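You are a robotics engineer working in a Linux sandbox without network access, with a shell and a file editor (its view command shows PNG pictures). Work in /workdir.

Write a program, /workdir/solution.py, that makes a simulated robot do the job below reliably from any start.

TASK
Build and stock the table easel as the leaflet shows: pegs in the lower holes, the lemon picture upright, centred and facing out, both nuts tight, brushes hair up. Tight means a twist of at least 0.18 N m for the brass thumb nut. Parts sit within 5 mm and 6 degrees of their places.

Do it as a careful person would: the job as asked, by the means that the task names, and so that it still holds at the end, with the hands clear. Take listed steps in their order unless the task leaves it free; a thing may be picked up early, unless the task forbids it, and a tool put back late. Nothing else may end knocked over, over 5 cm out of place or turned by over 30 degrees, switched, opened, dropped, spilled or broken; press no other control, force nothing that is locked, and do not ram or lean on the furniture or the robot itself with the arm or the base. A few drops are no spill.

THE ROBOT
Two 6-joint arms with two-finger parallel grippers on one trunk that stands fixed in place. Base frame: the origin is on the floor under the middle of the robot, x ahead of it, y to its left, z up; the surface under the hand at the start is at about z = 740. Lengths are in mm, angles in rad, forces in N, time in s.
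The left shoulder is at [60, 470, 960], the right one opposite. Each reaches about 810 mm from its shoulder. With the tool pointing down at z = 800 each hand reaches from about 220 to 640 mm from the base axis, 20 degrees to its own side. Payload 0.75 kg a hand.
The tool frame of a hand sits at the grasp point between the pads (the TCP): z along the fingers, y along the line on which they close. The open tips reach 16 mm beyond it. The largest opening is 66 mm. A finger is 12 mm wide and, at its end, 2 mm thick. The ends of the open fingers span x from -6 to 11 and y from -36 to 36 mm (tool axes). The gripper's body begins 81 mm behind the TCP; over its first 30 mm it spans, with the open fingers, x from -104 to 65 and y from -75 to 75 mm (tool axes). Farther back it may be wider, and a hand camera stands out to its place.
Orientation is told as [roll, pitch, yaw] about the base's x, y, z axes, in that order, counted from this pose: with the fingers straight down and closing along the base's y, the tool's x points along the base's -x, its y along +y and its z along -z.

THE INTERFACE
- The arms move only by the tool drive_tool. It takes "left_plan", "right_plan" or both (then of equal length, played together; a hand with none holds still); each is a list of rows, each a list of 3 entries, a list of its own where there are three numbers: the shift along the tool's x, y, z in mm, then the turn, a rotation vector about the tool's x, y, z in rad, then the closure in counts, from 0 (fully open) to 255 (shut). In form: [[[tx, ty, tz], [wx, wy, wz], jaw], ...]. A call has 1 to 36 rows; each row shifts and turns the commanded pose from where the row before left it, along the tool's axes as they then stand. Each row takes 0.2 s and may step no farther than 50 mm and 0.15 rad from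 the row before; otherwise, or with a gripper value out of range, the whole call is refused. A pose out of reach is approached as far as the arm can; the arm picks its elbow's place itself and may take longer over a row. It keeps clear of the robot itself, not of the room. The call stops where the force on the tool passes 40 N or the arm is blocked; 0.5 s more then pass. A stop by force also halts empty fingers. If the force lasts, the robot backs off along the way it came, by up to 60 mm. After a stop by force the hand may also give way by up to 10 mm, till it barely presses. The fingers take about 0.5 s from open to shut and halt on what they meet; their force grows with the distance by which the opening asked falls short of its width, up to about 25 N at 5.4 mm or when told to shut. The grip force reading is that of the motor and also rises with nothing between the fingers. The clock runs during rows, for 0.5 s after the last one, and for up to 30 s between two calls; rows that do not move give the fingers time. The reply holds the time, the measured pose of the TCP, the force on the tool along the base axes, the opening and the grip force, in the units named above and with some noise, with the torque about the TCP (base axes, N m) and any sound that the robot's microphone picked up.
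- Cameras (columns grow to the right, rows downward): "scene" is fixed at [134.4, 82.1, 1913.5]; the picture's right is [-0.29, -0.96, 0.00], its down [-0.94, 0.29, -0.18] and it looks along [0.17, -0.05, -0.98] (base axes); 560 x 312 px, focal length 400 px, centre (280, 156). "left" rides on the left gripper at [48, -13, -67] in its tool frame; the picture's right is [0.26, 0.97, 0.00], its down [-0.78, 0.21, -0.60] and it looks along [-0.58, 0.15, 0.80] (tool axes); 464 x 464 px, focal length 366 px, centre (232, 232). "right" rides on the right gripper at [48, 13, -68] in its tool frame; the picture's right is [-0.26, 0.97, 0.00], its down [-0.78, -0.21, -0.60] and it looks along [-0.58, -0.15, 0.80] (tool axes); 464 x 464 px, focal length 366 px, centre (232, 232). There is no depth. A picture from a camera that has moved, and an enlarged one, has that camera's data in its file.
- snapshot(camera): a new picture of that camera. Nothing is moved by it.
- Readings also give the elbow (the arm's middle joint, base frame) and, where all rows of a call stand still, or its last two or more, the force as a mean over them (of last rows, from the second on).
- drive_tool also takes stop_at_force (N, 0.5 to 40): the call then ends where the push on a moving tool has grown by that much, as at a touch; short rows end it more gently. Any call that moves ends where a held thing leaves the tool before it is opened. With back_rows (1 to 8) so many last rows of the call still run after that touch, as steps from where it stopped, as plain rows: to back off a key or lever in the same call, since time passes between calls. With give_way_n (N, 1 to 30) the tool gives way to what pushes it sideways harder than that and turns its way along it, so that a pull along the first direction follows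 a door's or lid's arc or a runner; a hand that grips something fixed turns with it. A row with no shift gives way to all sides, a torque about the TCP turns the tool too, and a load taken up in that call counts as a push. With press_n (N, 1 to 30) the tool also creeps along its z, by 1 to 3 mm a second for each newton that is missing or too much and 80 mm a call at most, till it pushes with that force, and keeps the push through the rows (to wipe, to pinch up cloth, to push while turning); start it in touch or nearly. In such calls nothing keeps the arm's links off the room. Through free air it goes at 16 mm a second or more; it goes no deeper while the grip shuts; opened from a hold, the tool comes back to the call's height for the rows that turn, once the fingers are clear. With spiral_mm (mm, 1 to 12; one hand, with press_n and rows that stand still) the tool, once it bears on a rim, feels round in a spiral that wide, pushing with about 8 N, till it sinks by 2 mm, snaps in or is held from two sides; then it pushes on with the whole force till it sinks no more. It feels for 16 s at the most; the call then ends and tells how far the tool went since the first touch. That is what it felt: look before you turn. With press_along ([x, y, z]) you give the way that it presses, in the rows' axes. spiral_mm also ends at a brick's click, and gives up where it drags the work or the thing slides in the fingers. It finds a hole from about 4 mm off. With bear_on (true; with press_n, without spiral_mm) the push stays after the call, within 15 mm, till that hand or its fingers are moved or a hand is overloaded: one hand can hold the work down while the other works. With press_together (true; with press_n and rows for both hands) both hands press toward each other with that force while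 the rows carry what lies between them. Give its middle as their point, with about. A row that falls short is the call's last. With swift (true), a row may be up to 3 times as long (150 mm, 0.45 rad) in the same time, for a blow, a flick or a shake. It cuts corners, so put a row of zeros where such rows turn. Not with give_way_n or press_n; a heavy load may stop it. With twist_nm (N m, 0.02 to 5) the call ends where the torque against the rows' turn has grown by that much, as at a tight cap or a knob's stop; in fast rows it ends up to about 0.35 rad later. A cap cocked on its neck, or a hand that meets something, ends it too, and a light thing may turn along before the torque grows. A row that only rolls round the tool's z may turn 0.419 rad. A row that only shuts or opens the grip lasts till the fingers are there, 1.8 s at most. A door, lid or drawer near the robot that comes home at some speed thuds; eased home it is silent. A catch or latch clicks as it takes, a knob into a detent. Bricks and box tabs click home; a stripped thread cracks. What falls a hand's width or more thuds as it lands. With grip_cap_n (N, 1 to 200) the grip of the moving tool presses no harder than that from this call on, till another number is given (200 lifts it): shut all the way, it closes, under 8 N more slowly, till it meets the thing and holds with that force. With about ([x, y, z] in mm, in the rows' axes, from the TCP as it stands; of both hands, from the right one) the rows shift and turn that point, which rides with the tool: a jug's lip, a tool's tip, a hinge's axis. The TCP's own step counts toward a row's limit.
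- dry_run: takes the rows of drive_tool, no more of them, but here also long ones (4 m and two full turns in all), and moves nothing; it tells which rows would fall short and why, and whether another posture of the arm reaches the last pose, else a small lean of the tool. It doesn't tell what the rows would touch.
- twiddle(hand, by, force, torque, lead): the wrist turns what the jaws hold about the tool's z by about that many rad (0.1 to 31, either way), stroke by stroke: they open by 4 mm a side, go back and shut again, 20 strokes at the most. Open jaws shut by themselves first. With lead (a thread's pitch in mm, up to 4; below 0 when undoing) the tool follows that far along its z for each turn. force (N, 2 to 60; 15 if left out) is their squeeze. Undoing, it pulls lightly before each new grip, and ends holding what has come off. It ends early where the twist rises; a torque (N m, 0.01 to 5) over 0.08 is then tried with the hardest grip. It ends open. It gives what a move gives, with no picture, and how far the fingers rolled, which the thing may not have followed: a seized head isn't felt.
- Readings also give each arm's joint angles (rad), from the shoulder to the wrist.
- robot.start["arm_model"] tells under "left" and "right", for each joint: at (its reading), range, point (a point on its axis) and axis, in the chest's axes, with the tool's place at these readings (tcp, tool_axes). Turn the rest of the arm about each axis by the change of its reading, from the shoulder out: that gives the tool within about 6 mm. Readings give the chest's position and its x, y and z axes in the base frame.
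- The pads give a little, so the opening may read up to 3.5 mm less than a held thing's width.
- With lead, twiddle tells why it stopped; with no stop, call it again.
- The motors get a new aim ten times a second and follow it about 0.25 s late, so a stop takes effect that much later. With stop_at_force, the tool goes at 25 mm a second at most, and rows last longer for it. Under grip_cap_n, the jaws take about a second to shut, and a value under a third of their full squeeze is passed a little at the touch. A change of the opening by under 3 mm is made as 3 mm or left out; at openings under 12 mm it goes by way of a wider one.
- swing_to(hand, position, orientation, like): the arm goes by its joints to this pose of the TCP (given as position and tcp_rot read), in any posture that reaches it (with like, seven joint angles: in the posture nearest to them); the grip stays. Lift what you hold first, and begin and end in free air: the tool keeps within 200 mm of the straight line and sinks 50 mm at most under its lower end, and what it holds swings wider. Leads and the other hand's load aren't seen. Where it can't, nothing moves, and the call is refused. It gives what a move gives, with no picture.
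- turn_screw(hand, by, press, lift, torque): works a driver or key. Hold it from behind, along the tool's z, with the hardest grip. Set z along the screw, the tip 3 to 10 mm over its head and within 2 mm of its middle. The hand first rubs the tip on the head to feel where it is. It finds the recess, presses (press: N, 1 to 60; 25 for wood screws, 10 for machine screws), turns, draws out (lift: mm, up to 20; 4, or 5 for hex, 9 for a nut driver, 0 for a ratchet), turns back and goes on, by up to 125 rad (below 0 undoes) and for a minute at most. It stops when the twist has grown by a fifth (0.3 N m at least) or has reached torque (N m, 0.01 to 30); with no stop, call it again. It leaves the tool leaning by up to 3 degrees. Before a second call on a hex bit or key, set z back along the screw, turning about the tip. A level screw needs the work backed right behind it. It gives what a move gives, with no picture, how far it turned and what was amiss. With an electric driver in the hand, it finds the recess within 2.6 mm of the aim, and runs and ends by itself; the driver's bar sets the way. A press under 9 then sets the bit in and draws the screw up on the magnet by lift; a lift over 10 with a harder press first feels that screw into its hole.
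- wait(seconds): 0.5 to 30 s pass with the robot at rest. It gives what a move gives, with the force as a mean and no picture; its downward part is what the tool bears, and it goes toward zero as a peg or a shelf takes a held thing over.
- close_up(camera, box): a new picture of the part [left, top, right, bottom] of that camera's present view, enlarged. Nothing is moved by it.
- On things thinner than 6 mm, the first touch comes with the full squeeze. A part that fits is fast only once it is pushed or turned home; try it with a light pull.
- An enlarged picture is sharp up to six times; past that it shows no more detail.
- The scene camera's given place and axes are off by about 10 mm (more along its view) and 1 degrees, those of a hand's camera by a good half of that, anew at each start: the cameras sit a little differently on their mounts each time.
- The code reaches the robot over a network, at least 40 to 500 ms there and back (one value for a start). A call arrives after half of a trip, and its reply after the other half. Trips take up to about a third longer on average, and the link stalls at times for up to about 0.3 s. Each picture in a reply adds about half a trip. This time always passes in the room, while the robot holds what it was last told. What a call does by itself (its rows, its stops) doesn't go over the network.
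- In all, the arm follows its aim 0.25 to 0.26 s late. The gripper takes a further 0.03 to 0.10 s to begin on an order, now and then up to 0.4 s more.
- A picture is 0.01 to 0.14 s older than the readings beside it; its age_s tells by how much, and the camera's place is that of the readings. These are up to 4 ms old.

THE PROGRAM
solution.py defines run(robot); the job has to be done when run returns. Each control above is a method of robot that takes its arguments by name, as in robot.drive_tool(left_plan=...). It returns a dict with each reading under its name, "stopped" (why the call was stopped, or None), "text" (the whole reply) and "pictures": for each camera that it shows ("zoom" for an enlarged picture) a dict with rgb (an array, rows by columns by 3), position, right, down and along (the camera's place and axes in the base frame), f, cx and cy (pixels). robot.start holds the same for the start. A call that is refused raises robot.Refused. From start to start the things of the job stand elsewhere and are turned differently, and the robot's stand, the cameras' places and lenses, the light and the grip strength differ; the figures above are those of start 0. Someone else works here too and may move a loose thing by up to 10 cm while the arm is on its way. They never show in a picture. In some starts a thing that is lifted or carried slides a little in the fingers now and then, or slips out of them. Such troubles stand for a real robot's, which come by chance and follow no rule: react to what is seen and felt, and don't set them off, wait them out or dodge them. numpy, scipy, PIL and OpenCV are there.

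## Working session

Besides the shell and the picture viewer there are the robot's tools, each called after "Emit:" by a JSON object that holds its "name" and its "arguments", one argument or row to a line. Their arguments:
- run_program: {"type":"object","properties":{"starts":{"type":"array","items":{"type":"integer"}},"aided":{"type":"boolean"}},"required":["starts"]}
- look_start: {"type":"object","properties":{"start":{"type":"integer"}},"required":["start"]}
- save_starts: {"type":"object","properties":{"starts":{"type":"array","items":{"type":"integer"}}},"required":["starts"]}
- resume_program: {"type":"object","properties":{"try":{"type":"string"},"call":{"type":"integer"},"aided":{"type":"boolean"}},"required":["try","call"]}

Start 0 reads:
time: 0.0
left_position: [349.9, 38.7, 957.7]
left_tcp_rot: [0.019, 0.014, -0.007]
left_force: [0.3, -0.6, 0.6]
left_wrist_torque: [0.02, -0.04, 0.01]
left_grip_width: 66.0
left_grip_force: 0.1
left_joint angles: [0.979, 0.63, 0.0, 0.974, 0.002, 1.562, 0.97]
left_elbow: [185.0, 282.9, 1167.0]
right_position: [394.3, -337.0, 1051.3]
right_tcp_rot: [-0.005, 0.017, 0.004]
right_force: [0.1, -0.8, -0.9]
right_wrist_torque: [-0.01, -0.02, 0.01]
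right_grip_width: 66.0
right_grip_force: 0.0
right_joint angles: [0.377, 0.014, 0.0, 1.583, 0.002, 1.564, 0.372]
right_elbow: [118.9, -446.9, 1259.0]
chest position: [-0.0, 0.0, 959.8]
chest axes: [[1.0, 0.0, 0.0], [0.0, 1.0, 0.0], [0.0, 0.0, 1.0]]
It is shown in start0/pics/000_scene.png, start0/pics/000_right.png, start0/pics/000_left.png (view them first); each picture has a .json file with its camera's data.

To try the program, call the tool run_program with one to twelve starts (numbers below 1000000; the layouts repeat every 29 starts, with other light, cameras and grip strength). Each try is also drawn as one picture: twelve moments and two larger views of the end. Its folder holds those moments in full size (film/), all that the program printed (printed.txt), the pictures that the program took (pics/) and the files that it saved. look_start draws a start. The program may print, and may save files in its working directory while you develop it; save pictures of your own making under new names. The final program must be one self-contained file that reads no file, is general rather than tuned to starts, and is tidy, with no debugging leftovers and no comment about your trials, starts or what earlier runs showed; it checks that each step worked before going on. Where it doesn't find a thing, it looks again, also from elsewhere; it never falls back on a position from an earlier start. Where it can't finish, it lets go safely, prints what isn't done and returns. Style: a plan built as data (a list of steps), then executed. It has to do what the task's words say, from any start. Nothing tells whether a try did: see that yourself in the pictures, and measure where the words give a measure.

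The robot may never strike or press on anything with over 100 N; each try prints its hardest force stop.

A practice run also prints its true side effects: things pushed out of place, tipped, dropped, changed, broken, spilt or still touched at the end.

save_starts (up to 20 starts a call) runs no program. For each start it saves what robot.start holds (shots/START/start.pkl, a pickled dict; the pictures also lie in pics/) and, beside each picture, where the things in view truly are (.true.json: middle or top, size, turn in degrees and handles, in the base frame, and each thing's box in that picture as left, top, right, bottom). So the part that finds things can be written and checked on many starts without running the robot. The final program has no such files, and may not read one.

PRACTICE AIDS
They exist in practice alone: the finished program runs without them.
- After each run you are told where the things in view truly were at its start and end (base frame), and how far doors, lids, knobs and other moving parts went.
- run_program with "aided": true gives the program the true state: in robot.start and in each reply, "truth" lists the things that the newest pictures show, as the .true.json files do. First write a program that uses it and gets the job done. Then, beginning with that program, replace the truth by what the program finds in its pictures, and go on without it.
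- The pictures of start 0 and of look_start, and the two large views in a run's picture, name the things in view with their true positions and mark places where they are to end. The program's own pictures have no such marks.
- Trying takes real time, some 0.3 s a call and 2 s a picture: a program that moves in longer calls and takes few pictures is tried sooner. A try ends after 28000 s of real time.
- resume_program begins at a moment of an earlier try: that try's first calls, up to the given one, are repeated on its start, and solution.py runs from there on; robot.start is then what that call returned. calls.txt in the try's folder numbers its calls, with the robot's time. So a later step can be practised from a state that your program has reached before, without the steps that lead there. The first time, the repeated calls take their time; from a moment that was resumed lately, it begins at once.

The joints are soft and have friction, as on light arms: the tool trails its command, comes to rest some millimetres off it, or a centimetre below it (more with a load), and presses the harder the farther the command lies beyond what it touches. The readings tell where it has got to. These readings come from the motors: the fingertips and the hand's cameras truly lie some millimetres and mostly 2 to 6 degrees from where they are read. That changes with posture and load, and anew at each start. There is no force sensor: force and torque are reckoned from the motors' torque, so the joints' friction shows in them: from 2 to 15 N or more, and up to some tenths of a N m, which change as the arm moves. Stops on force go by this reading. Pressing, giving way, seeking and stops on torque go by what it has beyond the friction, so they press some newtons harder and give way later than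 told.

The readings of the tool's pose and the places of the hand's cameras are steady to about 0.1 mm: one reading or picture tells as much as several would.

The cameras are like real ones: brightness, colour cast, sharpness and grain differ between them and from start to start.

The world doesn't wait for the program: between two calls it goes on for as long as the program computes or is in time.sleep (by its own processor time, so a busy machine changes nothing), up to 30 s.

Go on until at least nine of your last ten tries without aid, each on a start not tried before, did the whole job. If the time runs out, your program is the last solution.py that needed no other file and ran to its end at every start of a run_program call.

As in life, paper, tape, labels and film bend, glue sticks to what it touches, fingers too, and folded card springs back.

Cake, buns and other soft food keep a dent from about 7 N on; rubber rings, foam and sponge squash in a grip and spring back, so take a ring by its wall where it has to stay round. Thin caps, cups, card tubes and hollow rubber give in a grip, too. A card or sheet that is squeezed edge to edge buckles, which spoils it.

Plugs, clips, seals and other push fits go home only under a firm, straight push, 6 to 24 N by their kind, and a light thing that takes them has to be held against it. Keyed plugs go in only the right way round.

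```bash
cd /workdir; ls -laR . | head -50; cat start0/pics/*.json; nproc; free -g; python3 -V
```

```text
.:
total 16
drwxr-xr-x  4 agent agent 4096 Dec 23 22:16 .
drwxr-xr-x 22 root  root  4096 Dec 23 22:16 ..
drwxr-xr-x  2 agent agent 4096 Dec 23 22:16 pics
drwxr-xr-x  3 agent agent 4096 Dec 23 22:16 start0

./pics:
total 8
drwxr-xr-x 2 agent agent 4096 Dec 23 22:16 .
drwxr-xr-x 4 agent agent 4096 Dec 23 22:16 ..

./start0:
total 12
drwxr-xr-x 3 agent agent 4096 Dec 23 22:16 .
drwxr-xr-x 4 agent agent 4096 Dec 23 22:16 ..
drwxr-xr-x 2 agent agent 4096 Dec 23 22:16 pics

./start0/pics:
total 844
drwxr-xr-x 2 agent agent   4096 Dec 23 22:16 .
drwxr-xr-x 3 agent agent   4096 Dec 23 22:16 ..
-rw-r--r-- 1 agent agent    195 Jan  1  1970 000_left.json
-rw-r--r-- 1 agent agent 299935 Jan  1  1970 000_left.png
-rw-r--r-- 1 agent agent    199 Jan  1  1970 000_right.json
-rw-r--r-- 1 agent agent 275501 Jan  1  1970 000_right.png
-rw-r--r-- 1 agent agent    194 Jan  1  1970 000_scene.json
-rw-r--r-- 1 agent agent 260771 Jan  1  1970 000_scene.png
{"position": [301.9, 25.1, 1025.3], "right": [-0.2489, 0.9683, 0.0217], "down": [0.7853, 0.1886, 0.5897], "along": [0.5669, 0.1639, -0.8073], "f": 366.0, "cx": 232.0, "cy": 232.0, "age_s": 0.022}{"position": [348.1, -324.2, 1119.6], "right": [0.2523, 0.9676, -0.0093], "down": [0.7866, -0.1995, 0.5843], "along": [0.5635, -0.1547, -0.8115], "f": 366.0, "cx": 232.0, "cy": 232.0, "age_s": 0.052}{"position": [134.4, 82.1, 1913.5], "right": [-0.2915, -0.9566, 0.0], "down": [-0.9404, 0.2866, -0.183], "along": [0.175, -0.0533, -0.9831], "f": 399.8, "cx": 280.0, "cy": 156.0, "age_s": 0.058}2
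               total        used        free      shared  buff/cache   available
Mem:               3           0           3           0           0           3
Swap:              0           0           0
Python 3.13.15
```

View /workdir/start0/pics/000_scene.png

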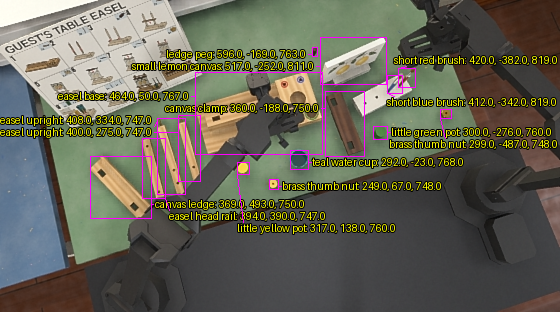

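View /workdir/start0/pics/000_right.png

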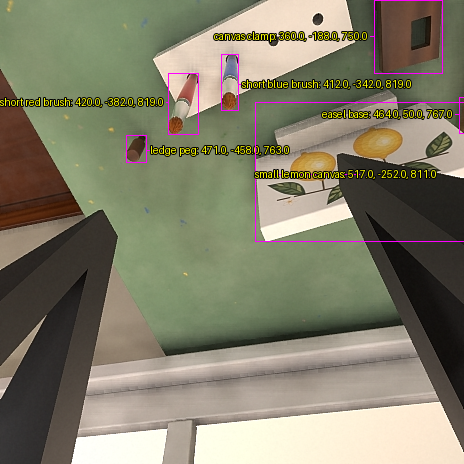

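View /workdir/start0/pics/000_left.png

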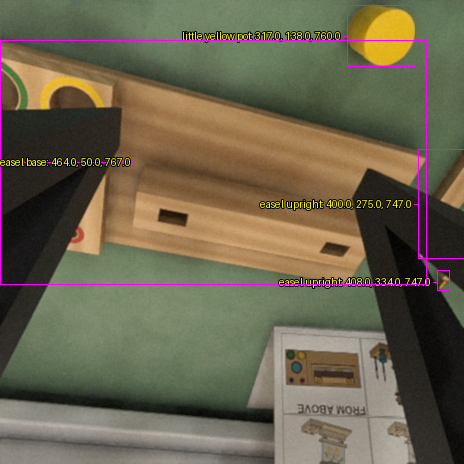

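Emit:
{"name": "save_starts", "arguments": {
  "starts": [0,1,2,3,4,5,6,7,8,9,10,11,12,13,14,15,16,17,18,19]
}}

```text
shots/0: start.pkl, pics/000_scene.true.json, pics/000_right.true.json, pics/000_left.true.json
shots/1: start.pkl, pics/000_scene.true.json, pics/000_right.true.json, pics/000_left.true.json
shots/2: start.pkl, pics/000_scene.true.json, pics/000_right.true.json, pics/000_left.true.json
shots/3: start.pkl, pics/000_scene.true.json, pics/000_right.true.json, pics/000_left.true.json
shots/4: start.pkl, pics/000_scene.true.json, pics/000_right.true.json, pics/000_left.true.json
shots/5: start.pkl, pics/000_scene.true.json, pics/000_right.true.json, pics/000_left.true.json
shots/6: start.pkl, pics/000_scene.true.json, pics/000_right.true.json, pics/000_left.true.json
shots/7: start.pkl, pics/000_scene.true.json, pics/000_right.true.json, pics/000_left.true.json
shots/8: start.pkl, pics/000_scene.true.json, pics/000_right.true.json, pics/000_left.true.json
shots/9: start.pkl, pics/000_scene.true.json, pics/000_right.true.json, pics/000_left.true.json
shots/10: start.pkl, pics/000_scene.true.json, pics/000_right.true.json, pics/000_left.true.json
shots/11: start.pkl, pics/000_scene.true.json, pics/000_right.true.json, pics/000_left.true.json
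shots/12: start.pkl, pics/000_scene.true.json, pics/000_right.true.json, pics/000_left.true.json
shots/13: start.pkl, pics/000_scene.true.json, pics/000_right.true.json, pics/000_left.true.json
shots/14: start.pkl, pics/000_scene.true.json, pics/000_right.true.json, pics/000_left.true.json
shots/15: start.pkl, pics/000_scene.true.json, pics/000_right.true.json, pics/000_left.true.json
shots/16: start.pkl, pics/000_scene.true.json, pics/000_right.true.json, pics/000_left.true.json
shots/17: start.pkl, pics/000_scene.true.json, pics/000_right.true.json, pics/000_left.true.json
shots/18: start.pkl, pics/000_scene.true.json, pics/000_right.true.json, pics/000_left.true.json
shots/19: start.pkl, pics/000_scene.true.json, pics/000_right.true.json, pics/000_left.true.json
```

Emit:
{"name": "look_start", "arguments": {
  "start": 1
}}

```text
time: 0.0
left_position: [315.5, 160.6, 1026.4]
left_tcp_rot: [0.018, 0.012, -0.004]
left_force: [-0.5, 0.6, 0.7]
left_wrist_torque: [-0.04, -0.04, 0.01]
left_grip_width: 66.0
left_grip_force: 0.1
left_joint angles: [0.881, 0.159, 0.0, 1.482, 0.0, 1.524, 0.878]
left_elbow: [127.0, 387.9, 1246.9]
right_position: [325.0, -137.7, 1052.4]
right_tcp_rot: [-0.017, 0.014, 0.005]
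right_force: [0.2, -0.4, -0.4]
right_wrist_torque: [0.01, 0.0, 0.0]
right_grip_width: 66.0
right_grip_force: 0.1
right_joint angles: [0.897, 0.243, 0.0, 1.278, 0.002, 1.644, 0.89]
right_elbow: [141.0, -368.9, 1237.0]
chest position: [-0.2, -0.0, 960.0]
chest axes: [[1.0, 0.0, 0.0], [0.0, 1.0, 0.0], [0.0, 0.0, 1.0]]
pictures: runs/002_start1/pics/000_scene.png, runs/002_start1/pics/000_right.png, runs/002_start1/pics/000_left.png
```

```bash
cd /workdir; ls; ls shots/0 shots/0/pics; cat shots/0/pics/000_scene.true.json; echo; python3 -c "
import pickle
s=pickle.load(open('shots/0/start.pkl','rb'))
for k,v in s.items():
    if k=='pictures':
        for c,p in v.items(): print(c,{a:(b if a!='rgb' else b.shape) for a,b in p.items()})
    else: print(k,':',v)
"
```

```text
pics
runs
shots
start0
shots/0:
pics
start.pkl

shots/0/pics:
000_left.json
000_left.png
000_left.true.json
000_right.json
000_right.png
000_right.true.json
000_scene.json
000_scene.png
000_scene.true.json
{"time_s": 0.0, "things": [{"name": "easel upright", "centre": [400.0, 275.0, 747.0], "size": [22.0, 14.0, 261.0], "yaw": -90.0, "tilt": 90, "foot_top_z": [740.0, 754.0], "box": [178, 115, 200, 181]}, {"name": "ledge peg", "centre": [596.0, -169.0, 763.0], "size": [14.0, 14.0, 46.0], "yaw": 23.0, "tilt": 0, "foot_top_z": [740.0, 786.0], "box": [312, 47, 317, 56]}, {"name": "easel upright", "centre": [408.0, 334.0, 747.0], "size": [22.0, 14.0, 261.0], "yaw": -88.0, "tilt": 90, "foot_top_z": [740.0, 754.0], "box": [157, 118, 185, 194]}, {"name": "ledge peg", "centre": [471.0, -458.0, 763.0], "size": [14.0, 14.0, 46.0], "yaw": -23.0, "tilt": 0, "foot_top_z": [740.0, 786.0]}, {"name": "canvas ledge", "centre": [369.0, 493.0, 750.0], "size": [210.0, 52.0, 21.0], "yaw": 29.0, "tilt": 0, "foot_top_z": [740.0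, 761.0], "box": [90, 156, 151, 218]}, {"name": "small lemon canvas", "centre": [517.0, -252.0, 811.0], "size": [180.0, 16.0, 130.0], "yaw": -82.0, "tilt": 0, "foot_top_z": [746.0, 876.0], "box": [320, 37, 386, 84]}, {"name": "canvas clamp", "centre": [360.0, -188.0, 750.0], "size": [190.0, 49.0, 20.0], "yaw": 2.0, "tilt": 0, "foot_top_z": [740.0, 760.0], "box": [325, 91, 364, 156]}, {"name": "easel head rail", "centre": [394.0, 390.0, 747.0], "size": [184.0, 24.0, 14.0], "yaw": 0.0, "tilt": 0, "foot_top_z": [740.0, 754.0], "box": [142, 138, 165, 198]}, {"name": "teal water cup", "centre": [292.0, -23.0, 768.0], "size": [51.0, 50.0, 56.0], "yaw": 88.0, "tilt": 0, "foot_top_z": [740.0, 796.0], "box": [290, 150, 308, 169]}, {"name": "little yellow pot", "centre": [317.0, 138.0, 760.0], "size": [32.0, 32.0, 40.0], "yaw": 114.0, "tilt": 0, "foot_top_z": [740.0, 780.0], "box": [237, 162, 249, 174]}, {"name": "little green pot", "centre": [300.0, -276.0, 760.0], "size": [32.0, 32.0, 40.0], "yaw": 164.0, "tilt": 0, "foot_top_z": [740.0, 780.0], "box": [373, 126, 387, 139]}, {"name": "short red brush", "centre": [420.0, -382.0, 819.0], "size": [12.0, 12.0, 150.0], "yaw": -79.0, "tilt": 0, "foot_top_z": [744.0, 894.0], "box": [398, 68, 415, 87]}, {"name": "short blue brush", "centre": [412.0, -342.0, 819.0], "size": [12.0, 12.0, 150.0], "yaw": -79.0, "tilt": 0, "foot_top_z": [744.0, 894.0], "box": [387, 75, 402, 93]}, {"name": "brass thumb nut", "centre": [249.0, 67.0, 748.0], "size": [26.0, 26.0, 16.0], "yaw": -99.0, "tilt": 0, "foot_top_z": [740.0, 756.0], "box": [269, 179, 278, 189]}, {"name": "brass thumb nut", "centre": [299.0, -487.0, 748.0], "size": [26.0, 26.0, 16.0], "yaw": -147.0, "tilt": 0, "foot_top_z": [740.0, 756.0], "box": [440, 109, 451, 118]}, {"name": "easel base",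 "centre": [464.0, 50.0, 767.0], "size": [350.0, 150.0, 55.0], "yaw": -90.0, "tilt": 0, "foot_top_z": [740.0, 794.0], "box": [195, 72, 322, 154]}]}
stopped : None
text : time: 0.0
left_position: [349.9, 38.7, 957.7]
left_tcp_rot: [0.019, 0.014, -0.007]
left_force: [0.3, -0.6, 0.6]
left_wrist_torque: [0.02, -0.04, 0.01]
left_grip_width: 66.0
left_grip_force: 0.1
left_joint angles: [0.979, 0.63, 0.0, 0.974, 0.002, 1.562, 0.97]
left_elbow: [185.0, 282.9, 1167.0]
right_position: [394.3, -337.0, 1051.3]
right_tcp_rot: [-0.005, 0.017, 0.004]
right_force: [0.1, -0.8, -0.9]
right_wrist_torque: [-0.01, -0.02, 0.01]
right_grip_width: 66.0
right_grip_force: 0.0
right_joint angles: [0.377, 0.014, 0.0, 1.583, 0.002, 1.564, 0.372]
right_elbow: [118.9, -446.9, 1259.0]
chest position: [-0.0, 0.0, 959.8]
chest axes: [[1.0, 0.0, 0.0], [0.0, 1.0, 0.0], [0.0, 0.0, 1.0]]
time : 0.0
left_position : [349.9, 38.7, 957.7]
left_tcp_rot : [0.019, 0.014, -0.007]
left_force : [0.3, -0.6, 0.6]
left_wrist_torque : [0.02, -0.04, 0.01]
left_grip_width : 66.0
left_grip_force : 0.1
left_joint angles : [0.979, 0.63, 0.0, 0.974, 0.002, 1.562, 0.97]
left_elbow : [185.0, 282.9, 1167.0]
right_position : [394.3, -337.0, 1051.3]
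right_tcp_rot : [-0.005, 0.017, 0.004]
right_force : [0.1, -0.8, -0.9]
right_wrist_torque : [-0.01, -0.02, 0.01]
right_grip_width : 66.0
right_grip_force : 0.0
right_joint angles : [0.377, 0.014, 0.0, 1.583, 0.002, 1.564, 0.372]
right_elbow : [118.9, -446.9, 1259.0]
chest position : [-0.0, 0.0, 959.8]
chest axes : [[1.0, 0.0, 0.0], [0.0, 1.0, 0.0], [0.0, 0.0, 1.0]]
scene {'position': array([ 134.4,   82.1, 1913.5]), 'right': array([-0.2915, -0.9566,  0.    ]), 'down': array([-0.9404,  0.2866, -0.183 ]), 'along': array([ 0.175 , -0.0533, -0.9831]), 'f': 399.8, 'cx': 280.0, 'cy': 156.0, 'age_s': 0.058, 'rgb': (312, 560, 3)}
right {'position': array([ 348.1, -324.2, 1119.6]), 'right': array([ 0.2523,  0.9676, -0.0093]), 'down': array([ 0.7866, -0.1995,  0.5843]), 'along': array([ 0.5635, -0.1547, -0.8115]), 'f': 366.0, 'cx': 232.0, 'cy': 232.0, 'age_s': 0.052, 'rgb': (464, 464, 3)}
left {'position': array([ 301.9,   25.1, 1025.3]), 'right': array([-0.2489,  0.9683,  0.0217]), 'down': array([0.7853, 0.1886, 0.5897]), 'along': array([ 0.5669,  0.1639, -0.8073]), 'f': 366.0, 'cx': 232.0, 'cy': 232.0, 'age_s': 0.022, 'rgb': (464, 464, 3)}
arm_model : {'left': {'at': [0.97861, 0.62971, 0.0, 0.97424, 0.00209, 1.56172, 0.9711], 'range': [[-3.05433, 3.05433], [-1.81514, 1.22173], [0.0, 0.0], [0.03491, 3.10669], [-3.05433, 3.05433], [-1.8326, 2.19911], [-3.05433, 3.05433]], 'point': [[60.0, 470.0, -48.0], [60.0, 470.0, 0.0], [60.0, 470.0, 0.0], [185.5, 283.5, 207.4], [297.0, 117.6, 200.7], [352.8, 34.7, 197.4], [351.2, 36.7, 92.7]], 'axis': [[0.0, 0.0, -1.0], [0.8297, 0.5581, 0.0], [0.0, 0.0, 0.0], [0.8297, 0.5581, 0.0], [-0.5578, 0.8293, 0.0332], [0.8297, 0.5582, -0.002], [0.0152, -0.0189, 0.9997]], 'slides': [False, False, False, False, False, False, False], 'tcp': [349.9, 38.5, -2.3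], 'tool_axes': [[-0.9999, 0.0065, 0.0145], [0.0068, 0.9998, 0.0188], [-0.0144, 0.0189, -0.9997]]}, 'right': {'at': [0.37717, 0.01361, 0.0, 1.58371, 0.00227, 1.56329, 0.37228], 'range': [[-3.05433, 3.05433], [-1.81514, 1.22173], [0.0, 0.0], [0.03491, 3.10669], [-3.05433, 3.05433], [-1.8326, 2.19911], [-3.05433, 3.05433]], 'point': [[60.0, -470.0, -48.1], [60.0, -470.0, 0.0], [60.0, -470.0, 0.0], [119.2, -446.6, 299.2], [305.0, -372.9, 293.8], [398.0, -336.1, 291.2], [396.0, -336.6, 186.5]], 'axis': [[0.0, 0.0, 1.0], [-0.3683, 0.9297, 0.0], [0.0, 0.0, 0.0], [-0.3683, 0.9297, 0.0], [0.9294, 0.3681, -0.0266], [-0.3682, 0.9297, 0.0022], [-0.0186, -0.005, -0.9998]], 'slides': [False, False, False, False, False, False, False], 'tcp': [394.4, -337.1, 91.5], 'tool_axes': [[-0.9998, -0.004, 0.0178], [-0.0041, 1.0, -0.0049], [-0.0178, -0.005, -0.9998]]}}
```

View /workdir/runs/002_start1/pics/000_scene.png

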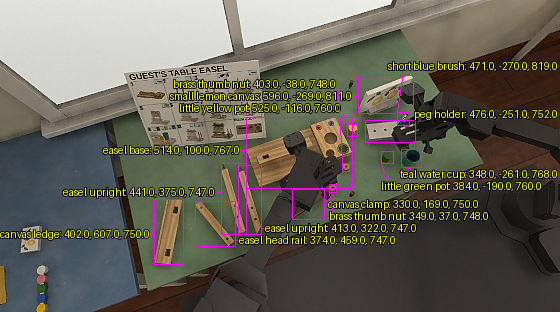

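```bash
cd /workdir; cat > solution.py <<'E'
import numpy as np
def run(robot):
    r=robot.close_up(camera="scene", box=[120,55,270,150])
    print(r.keys()); print(r["text"])
    print({k:(v if k!='rgb' else v.shape) for k,v in r["pictures"]["zoom"].items()})
    for box in ([125,70,200,112],[190,65,270,112],[130,100,205,145],[195,100,270,145],[150,150,290,270],[240,100,380,230],[330,60,440,180]):
        r=robot.close_up(camera="scene", box=box)
        print(r["time"] if "time" in r else None)
    print(robot.start.get("truth"))
    print(dir(robot))
E
python3 - <<'E'
import json,glob,pickle
for s in range(20):
    d={}
    for c in ('scene','left','right'):
        for t in json.load(open(f'/workdir/shots/{s}/pics/000_{c}.true.json'))['things']:
            d[(t['name'],tuple(t['centre']))]=t
    print('==',s)
    print('; '.join(f"{k[0].split()[-2][:3]+' '+k[0].split()[-1]} {int(k[1][0])},{int(k[1][1])} y{int(t['yaw'])}" for k,t in sorted(d.items())))
E
```

```text
== 0
thu nut 249,67 y-99; thu nut 299,-487 y-147; can clamp 360,-188 y2; can ledge 369,493 y29; eas base 464,50 y-90; hea rail 394,390 y0; eas upright 400,275 y-90; eas upright 408,334 y-88; led peg 471,-458 y-23; led peg 596,-169 y23; gre pot 300,-276 y164; yel pot 317,138 y114; blu brush 412,-342 y-79; red brush 420,-382 y-79; lem canvas 517,-252 y-82; wat cup 292,-23 y88
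== 1
thu nut 349,37 y49; thu nut 403,-38 y117; can clamp 330,169 y-77; can ledge 402,607 y156; eas base 514,100 y-90; hea rail 374,459 y22; eas upright 413,322 y-92; eas upright 441,375 y-92; led peg 703,-193 y85; gre pot 384,-190 y-74; yel pot 525,-116 y75; peg holder 476,-251 y-104; blu brush 471,-270 y-104; red brush 461,-309 y-104; lem canvas 596,-269 y-87; wat cup 348,-261 y147
== 2
thu nut 551,-269 y-65; thu nut 719,-286 y15; can clamp 385,-131 y-3; can ledge 454,450 y7; hea rail 547,597 y-158; eas upright 429,322 y-86; eas upright 434,373 y-89; led peg 369,-394 y0; led peg 504,-401 y162; gre pot 378,-228 y-163; yel pot 297,2 y87; peg holder 466,-263 y-94; blu brush 464,-283 y-94; red brush 462,-323 y-94; lem canvas 701,-142 y-54; wat cup 304,-241 y-91
== 3
thu nut 347,-250 y-168; thu nut 575,-387 y165; can clamp 406,-127 y1; can ledge 464,555 y-173; eas base 514,100 y-90; hea rail 461,462 y-168; eas upright 420,325 y-92; eas upright 452,371 y-89; led peg 376,67 y-140; led peg 475,-390 y-39; gre pot 315,167 y75; yel pot 393,-63 y85; blu brush 489,-289 y-86; red brush 492,-329 y-86; lem canvas 703,-208 y-87; wat cup 318,-356 y56
== 4
thu nut 291,61 y170; thu nut 469,-400 y95; can clamp 364,-142 y73; can holder 578,-238 y-85; can ledge 417,532 y167; eas base 514,100 y-90; hea rail 514,421 y-6; eas upright 433,320 y-92; eas upright 436,370 y-91; gre pot 268,-161 y-36; yel pot 387,42 y170; peg holder 484,-231 y-86; blu brush 485,-251 y-86; red brush 488,-291 y-86; lem canvas 578,-238 y-85; wat cup 364,-309 y74
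== 5
thu nut 436,80 y-62; thu nut 461,-367 y128; can clamp 428,-79 y3; can ledge 428,641 y38; hea rail 583,492 y-1; eas upright 496,383 y-93; eas upright 539,442 y-87; led peg 412,-224 y-23; led peg 424,6 y119; gre pot 381,66 y-73; yel pot 402,-377 y81; peg holder 502,-228 y-109; blu brush 495,-247 y-109; red brush 482,-285 y-109; lem canvas 630,-140 y-96; wat cup 328,-239 y106
== 6
thu nut 617,-98 y-93; thu nut 629,-266 y-93; can clamp 398,231 y99; can ledge 462,496 y-175; hea rail 537,674 y-167; eas upright 500,430 y-90; eas upright 513,387 y-92; led peg 546,-304 y89; led peg 568,-70 y74; gre pot 373,-232 y-175; yel pot 382,-315 y59; peg holder 472,-194 y-104; blu brush 467,-213 y-104; red brush 457,-252 y-104; lem canvas 706,-135 y-61; wat cup 589,-377 y-71
== 7
thu nut 353,-380 y-116; thu nut 362,-62 y141; can clamp 344,-231 y125; can ledge 490,553 y-8; eas base 514,50 y-90; hea rail 388,424 y22; eas upright 417,273 y-82; eas upright 452,337 y-89; led peg 413,-402 y-87; led peg 658,-323 y-146; gre pot 451,-491 y-27; yel pot 482,-402 y-24; blu brush 498,-299 y-85; red brush 501,-339 y-85; lem canvas 691,-140 y-73; wat cup 327,-476 y72
== 8
thu nut 328,-444 y3; thu nut 359,-513 y-119; can clamp 359,-50 y-106; can holder 661,-322 y-94; can ledge 493,493 y-160; eas base 514,0 y-90; hea rail 493,389 y-172; eas upright 455,309 y-94; eas upright 478,215 y-88; gre pot 286,-226 y-76; yel pot 662,-193 y160; peg holder 470,-353 y-74; blu brush 475,-373 y-74; red brush 486,-411 y-74; lem canvas 661,-322 y-94; wat cup 427,-527 y-164
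== 9
thu nut 328,-274 y25; thu nut 570,-56 y22; can clamp 371,-94 y7; can ledge 385,648 y144; eas base 514,150 y-90; hea rail 404,490 y175; eas upright 461,364 y-93; eas upright 477,420 y-90; led peg 497,-73 y-120; gre pot 336,-180 y-105; yel pot 608,-312 y74; peg holder 476,-233 y-84; blu brush 478,-253 y-84; red brush 482,-293 y-84; lem canvas 635,-165 y-79; wat cup 385,-327 y-91
== 10
thu nut 316,111 y128; thu nut 540,-402 y-46; can clamp 388,-88 y3; can ledge 519,507 y167; eas base 514,150 y-90; hea rail 471,703 y-18; eas upright 419,424 y-94; eas upright 493,370 y-92; led peg 396,163 y23; gre pot 406,-157 y-156; yel pot 306,-159 y-72; peg holder 473,-239 y-90; blu brush 473,-259 y-90; red brush 472,-299 y-90; lem canvas 637,-125 y-126; wat cup 379,-238 y25
== 11
thu nut 360,-218 y135; thu nut 444,-316 y-102; can clamp 393,101 y-124; can ledge 448,477 y162; eas base 564,50 y-90; hea rail 494,390 y0; eas upright 486,279 y-86; eas upright 498,341 y-94; led peg 392,-511 y-162; led peg 455,-106 y-1; gre pot 449,-198 y-150; yel pot 389,-150 y-15; blu brush 536,-317 y-81; red brush 542,-356 y-81; lem canvas 744,-158 y-115; wat cup 589,-440 y-157
== 12
thu nut 301,-292 y100; thu nut 493,-368 y-25; can clamp 324,17 y-86; can ledge 438,421 y25; eas base 464,-50 y-90; hea rail 306,314 y-3; eas upright 389,240 y-84; eas upright 409,181 y-93; led peg 339,-321 y166; led peg 593,-109 y64; gre pot 294,-437 y-28; yel pot 331,-117 y125; blu brush 419,-354 y-84; red brush 423,-394 y-84; lem canvas 562,-412 y-89; wat cup 324,-605 y-146
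== 13
thu nut 328,145 y-146; thu nut 365,-385 y68; can clamp 417,-139 y-2; can ledge 473,569 y161; hea rail 454,451 y-6; eas upright 404,374 y-89; eas upright 420,315 y-91; led peg 430,-419 y130; led peg 503,-200 y-86; gre pot 405,117 y84; yel pot 358,-207 y17; peg holder 441,-278 y-87; blu brush 442,-298 y-87; red brush 444,-338 y-87; lem canvas 570,-270 y-124; wat cup 309,-11 y-14
== 14
thu nut 380,-148 y108; thu nut 640,-349 y-88; can clamp 362,93 y-69; can ledge 385,620 y157; eas base 514,150 y-90; hea rail 451,491 y160; eas upright 398,418 y-92; eas upright 446,373 y-88; led peg 277,-48 y135; led peg 627,-170 y-45; gre pot 342,-404 y180; yel pot 329,-63 y-61; blu brush 471,-228 y-87; red brush 473,-268 y-87; lem canvas 694,-109 y-82; wat cup 361,-286 y35
== 15
thu nut 447,-100 y-180; thu nut 480,-400 y-11; can clamp 489,-184 y0; can ledge 565,524 y-4; eas base 614,50 y-90; hea rail 569,379 y174; eas upright 492,274 y-87; eas upright 525,321 y-89; led peg 672,-414 y95; gre pot 497,-285 y67; yel pot 413,21 y134; blu brush 569,-335 y-90; red brush 569,-375 y-90; lem canvas 683,-279 y-121; wat cup 397,-487 y70
== 16
thu nut 345,-260 y58; thu nut 635,66 y70; can clamp 360,-45 y-8; can ledge 403,685 y-90; hea rail 461,545 y178; eas upright 450,417 y-87; eas upright 457,472 y-91; led peg 524,-74 y-86; led peg 632,205 y-112; gre pot 323,136 y-6; yel pot 627,-300 y15; peg holder 430,-186 y-89; blu brush 431,-206 y-89; red brush 432,-246 y-89; lem canvas 662,-68 y-78; wat cup 307,-156 y-149
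== 17
thu nut 294,-29 y-8; thu nut 319,-174 y140; can clamp 340,123 y-68; can ledge 544,585 y122; hea rail 505,438 y2; eas upright 391,315 y-88; eas upright 496,388 y-94; led peg 341,-89 y-139; led peg 407,-149 y118; gre pot 383,-15 y129; yel pot 302,-360 y54; peg holder 481,-284 y-80; blu brush 484,-304 y-80; red brush 491,-343 y-80; lem canvas 649,-216 y-55; wat cup 377,-273 y81
== 18
thu nut 290,-8 y161; thu nut 322,47 y-32; can clamp 362,-97 y-12; can holder 543,-179 y-96; can ledge 372,627 y-41; hea rail 362,502 y-177; eas upright 394,426 y-89; eas upright 416,372 y-86; led peg 317,-348 y-37; gre pot 270,232 y-97; yel pot 322,-206 y60; peg holder 437,-253 y-87; blu brush 438,-273 y-87; red brush 440,-313 y-87; lem canvas 543,-179 y-96; wat cup 349,-291 y-8
== 19
thu nut 354,-426 y151; thu nut 725,-198 y157; can clamp 385,-137 y-9; can holder 558,-218 y-60; can ledge 367,578 y-93; hea rail 511,474 y-20; eas upright 437,310 y-90; eas upright 437,374 y-86; led peg 269,-369 y-96; gre pot 744,-269 y107; yel pot 301,-263 y-106; peg holder 442,-306 y-85; blu brush 444,-326 y-85; red brush 447,-365 y-85; lem canvas 558,-218 y-60; wat cup 337,-352 y-5
```

Emit:
{"name": "run_program", "arguments": {
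  "starts": [1],
  "aided": true
}}

```text
start 1: the program ran to its end; ended at 4 s after 8 calls; force stops 0; side effects: none; picture: runs/003_start1/film.png
truly, at the start (base frame, mm): easel upright middle [413.0, 322.0, 747.0], turned -92.0 degrees; easel upright middle [441.0, 375.0, 747.0], turned -92.0 degrees; ledge peg middle [703.0, -193.0, 763.0], turned 85.0 degrees; canvas ledge middle [402.0, 607.0, 750.0], turned 156.0 degrees; small lemon canvas middle [596.0, -269.0, 811.0], turned -87.0 degrees; canvas clamp middle [330.0, 169.0, 750.0], turned -77.0 degrees; easel head rail middle [374.0, 459.0, 747.0], turned 22.0 degrees; teal water cup middle [348.0, -261.0, 768.0], turned 147.0 degrees; little yellow pot middle [525.0, -116.0, 760.0], turned 75.0 degrees; little green pot middle [384.0, -190.0, 760.0], turned -74.0 degrees; short red brush middle [461.0, -309.0, 819.0], turned -104.0 degrees; short blue brush middle [471.0, -270.0, 819.0], turned -104.0 degrees; brass thumb nut middle [349.0, 37.0, 748.0], turned 49.0 degrees; brass thumb nut middle [403.0, -38.0, 748.0], turned 117.0 degrees; easel base middle [514.0, 100.0, 767.0], turned -90.0 degrees; peg holder middle [476.0, -251.0, 752.0], turned -104.0 degrees
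truly, at the end (base frame, mm): easel upright middle [413.0, 322.0, 747.0], turned -92.0 degrees; easel upright middle [441.0, 375.0, 747.0], turned -92.0 degrees; ledge peg middle [703.0, -193.0, 763.0], turned 85.0 degrees; canvas ledge middle [402.0, 607.0, 750.0], turned 156.0 degrees; small lemon canvas middle [596.0, -269.0, 811.0], turned -87.0 degrees; canvas clamp middle [330.0, 169.0, 750.0], turned -77.0 degrees; easel head rail middle [374.0, 459.0, 747.0], turned 22.0 degrees; teal water cup middle [348.0, -261.0, 768.0], turned 147.0 degrees; little yellow pot middle [525.0, -116.0, 760.0], turned 75.0 degrees; little green pot middle [384.0, -190.0, 760.0], turned -74.0 degrees; short red brush middle [461.0, -309.0, 819.0], turned -104.0 degrees; short blue brush middle [471.0, -270.0, 819.0], turned -104.0 degrees; brass thumb nut middle [349.0, 37.0, 748.0], turned 49.0 degrees; brass thumb nut middle [403.0, -38.0, 748.0], turned 117.0 degrees; easel base middle [514.0, 100.0, 767.0], turned -90.0 degrees; peg holder middle [476.0, -251.0, 752.0], turned -104.0 degrees
.0, 754.0]}, {'name': 'ledge peg', 'centre': [703.0, -193.0, 763.0], 'size': [14.0, 14.0, 46.0], 'yaw': 85.0, 'tilt': 0, 'foot_top_z': [740.0, 786.0]}, {'name': 'canvas ledge', 'centre': [402.0, 607.0, 750.0], 'size': [210.0, 52.0, 21.0], 'yaw': 156.0, 'tilt': 0, 'foot_top_z': [740.0, 761.0]}, {'name': 'small lemon canvas', 'centre': [596.0, -269.0, 811.0], 'size': [180.0, 16.0, 130.0], 'yaw': -87.0, 'tilt': 0, 'foot_top_z': [746.0, 876.0]}, {'name': 'canvas clamp', 'centre': [330.0, 169.0, 750.0], 'size': [190.0, 49.0, 20.0], 'yaw': -77.0, 'tilt': 0, 'foot_top_z': [740.0, 760.0]}, {'name': 'easel head rail', 'centre': [374.0, 459.0, 747.0], 'size': [184.0, 24.0, 14.0], 'yaw': 22.0,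 'tilt': 0, 'foot_top_z': [740.0, 754.0]}, {'name': 'teal water cup', 'centre': [348.0, -261.0, 768.0], 'size': [51.0, 50.0, 56.0], 'yaw': 147.0, 'tilt': 0, 'foot_top_z': [740.0, 796.0]}, {'name': 'little yellow pot', 'centre': [525.0, -116.0, 760.0], 'size': [32.0, 32.0, 40.0], 'yaw': 75.0, 'tilt': 0, 'foot_top_z': [740.0, 780.0]}, {'name': 'little green pot', 'centre': [384.0, -190.0, 760.0], 'size': [32.0, 32.0, 40.0], 'yaw': -74.0, 'tilt': 0, 'foot_top_z': [740.0, 780.0]}, {'name': 'short red brush', 'centre': [461.0, -309.0, 819.0], 'size': [12.0, 12.0, 150.0], 'yaw': -104.0, 'tilt': 0, 'foot_top_z': [744.0, 894.0]}, {'name': 'short blue brush', 'centre': [471.0, -270.0, 819.0], 'size': [12.0, 12.0, 150.0], 'yaw': -104.0, 'tilt': 0, 'foot_top_z': [744.0, 894.0]}, {'name': 'brass thumb nut', 'centre': [349.0, 37.0, 748.0], 'size': [26.0, 26.0, 16.0], 'yaw': 49.0, 'tilt': 0, 'foot_top_z': [740.0, 756.0]}, {'name': 'brass thumb nut', 'centre': [403.0, -38.0, 748.0], 'size': [26.0, 26.0, 16.0], 'yaw': 117.0, 'tilt': 0, 'foot_top_z': [740.0, 756.0]}, {'name': 'easel base', 'centre': [514.0, 100.0, 767.0], 'size': [350.0, 150.0, 55.0], 'yaw': -90.0, 'tilt': 0, 'foot_top_z': [740.0, 794.0]}, {'name': 'peg holder', 'centre': [476.0, -251.0, 752.0], 'size': [170.0, 60.0, 24.0], 'yaw': -104.0, 'tilt': 0, 'foot_top_z': [740.0, 764.0]}]
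['Refused', '__class__', '__delattr__', '__dict__', '__dir__', '__doc__', '__eq__', '__firstlineno__', '__format__', '__ge__', '__getattr__', '__getattribute__', '__getstate__', '__gt__', '__hash__', '__init__', '__init_subclass__', '__le__', '__lt__', '__module__', '__ne__', '__new__', '__reduce__', '__reduce_ex__', '__repr__', '__setattr__', '__sizeof__', '__static_attributes__', '__str__', '__subclasshook__', '__weakref__', '_answer', '_n', 'start']
```

```bash
cd /workdir; ls -R runs/003_start1 | head -60; head -30 runs/003_start1/printed.txt | cut -c1-400; cat runs/003_start1/calls.txt
```

```text
runs/003_start1:
calls.txt
film
film.png
pics
printed.txt
solution.py

runs/003_start1/film:
00_0s.png
01_0s.png
02_0s.png
03_0s.png
04_0s.png
05_0s.png
06_4s.png
07_4s.png
08_4s.png
09_4s.png
10_4s.png
11_4s.png

runs/003_start1/pics:
000_left.json
000_left.png
000_right.json
000_right.png
000_scene.json
000_scene.png
001_zoom.json
001_zoom.png
002_zoom.json
002_zoom.png
003_zoom.json
003_zoom.png
004_zoom.json
004_zoom.png
005_zoom.json
005_zoom.png
006_zoom.json
006_zoom.png
007_zoom.json
007_zoom.png
008_zoom.json
008_zoom.png
dict_keys(['stopped', 'text', '3.28 times; it has an f, cx and cy of its own', 'truth', 'pictures'])
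3.28 times; it has an f, cx and cy of its own
{'position': array([ 114. ,  305.7, 1869.4]), 'right': array([-0.3323, -0.9432,  0.    ]), 'down': array([-0.8802,  0.3101, -0.3593]), 'along': array([ 0.3388, -0.1194, -0.9332]), 'f': 1082.6, 'cx': 559.2, 'cy': 331.7, 'age_s': 0.104, 'rgb': (312, 560, 3)}
None
None
None
None
None
None
None
[{'name': 'easel upright', 'centre': [413.0, 322.0, 747.0], 'size': [22.0, 14.0, 261.0], 'yaw': -92.0, 'tilt': 90, 'foot_top_z': [740.0, 754.0]}, {'name': 'easel upright', 'centre': [441.0, 375.0, 747.0], 'size': [22.0, 14.0, 261.0], 'yaw': -92.0, 'tilt': 90, 'foot_top_z': [740.0, 754.0]}, {'name': 'ledge peg', 'centre': [703.0, -193.0, 763.0], 'size': [14.0, 14.0, 46.0], 'yaw': 85.0, 'tilt': 0, '
['Refused', '__class__', '__delattr__', '__dict__', '__dir__', '__doc__', '__eq__', '__firstlineno__', '__format__', '__ge__', '__getattr__', '__getattribute__', '__getstate__', '__gt__', '__hash__', '__init__', '__init_subclass__', '__le__', '__lt__', '__module__', '__ne__', '__new__', '__reduce__', '__reduce_ex__', '__repr__', '__setattr__', '__sizeof__', '__static_attributes__', '__str__', '__s
1 0.1 s close_up
2 0.6 s close_up
3 1.0 s close_up
4 1.5 s close_up
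5 1.9 s close_up
6 2.4 s close_up
7 2.8 s close_up
8 3.2 s close_up
```

View /workdir/runs/003_start1/film.png

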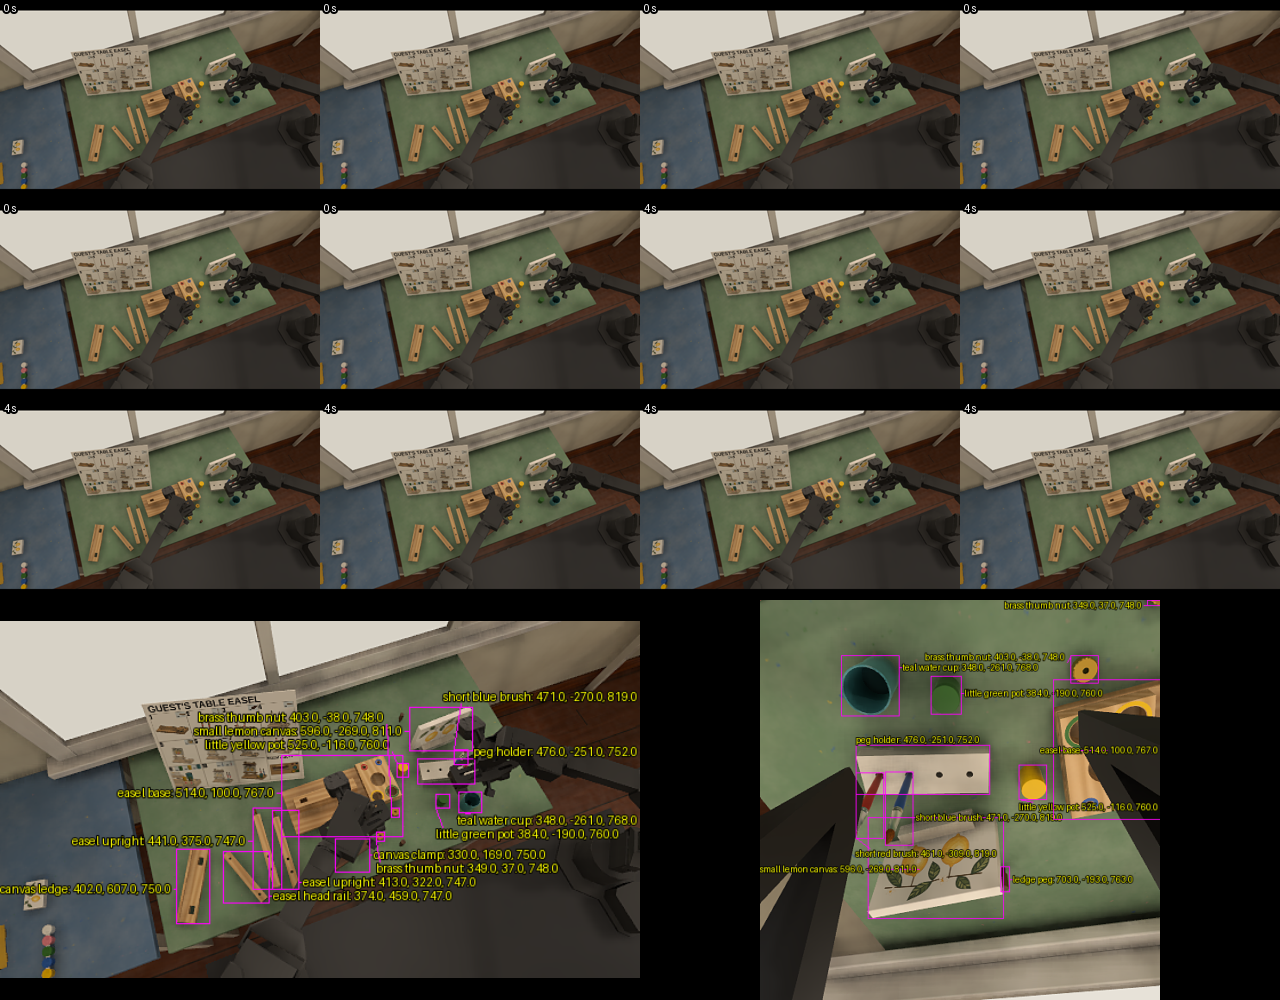

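```bash
cd /workdir; mkdir -p v; cat > mont.py <<'E'
import sys
from PIL import Image, ImageDraw
def mont(files,out,cols=2,scale=1.0,label=True):
    ims=[Image.open(f).convert('RGB') for f in files]
    ims=[i.resize((int(i.width*scale),int(i.height*scale)),Image.LANCZOS) for i in ims]
    w=max(i.width for i in ims);h=max(i.height for i in ims)
    rows=(len(ims)+cols-1)//cols
    M=Image.new('RGB',(w*cols,h*rows))
    for k,i in enumerate(ims):
        if label: ImageDraw.Draw(i).text((3,3),files[k].split('/')[-1][:-4],fill=(255,255,0))
        M.paste(i,((k%cols)*w,(k//cols)*h))
    M.save(out)
if __name__=='__main__':
    mont(sys.argv[4:],sys.argv[1],int(sys.argv[2]),float(sys.argv[3]))
E
python3 mont.py v/a.png 2 1.5 runs/003_start1/pics/00[2-5]_zoom.png; python3 mont.py v/b.png 2 1.5 runs/003_start1/pics/00[1678]_zoom.png; cat runs/003_start1/pics/002_zoom.json
```

```text
{"position": [114.0, 305.7, 1869.4], "right": [-0.3323, -0.9432, 0.0], "down": [-0.8802, 0.3101, -0.3593], "along": [0.3388, -0.1194, -0.9332], "f": 2448.8, "cx": 1152.9, "cy": 638.9, "age_s": 0.088}
```

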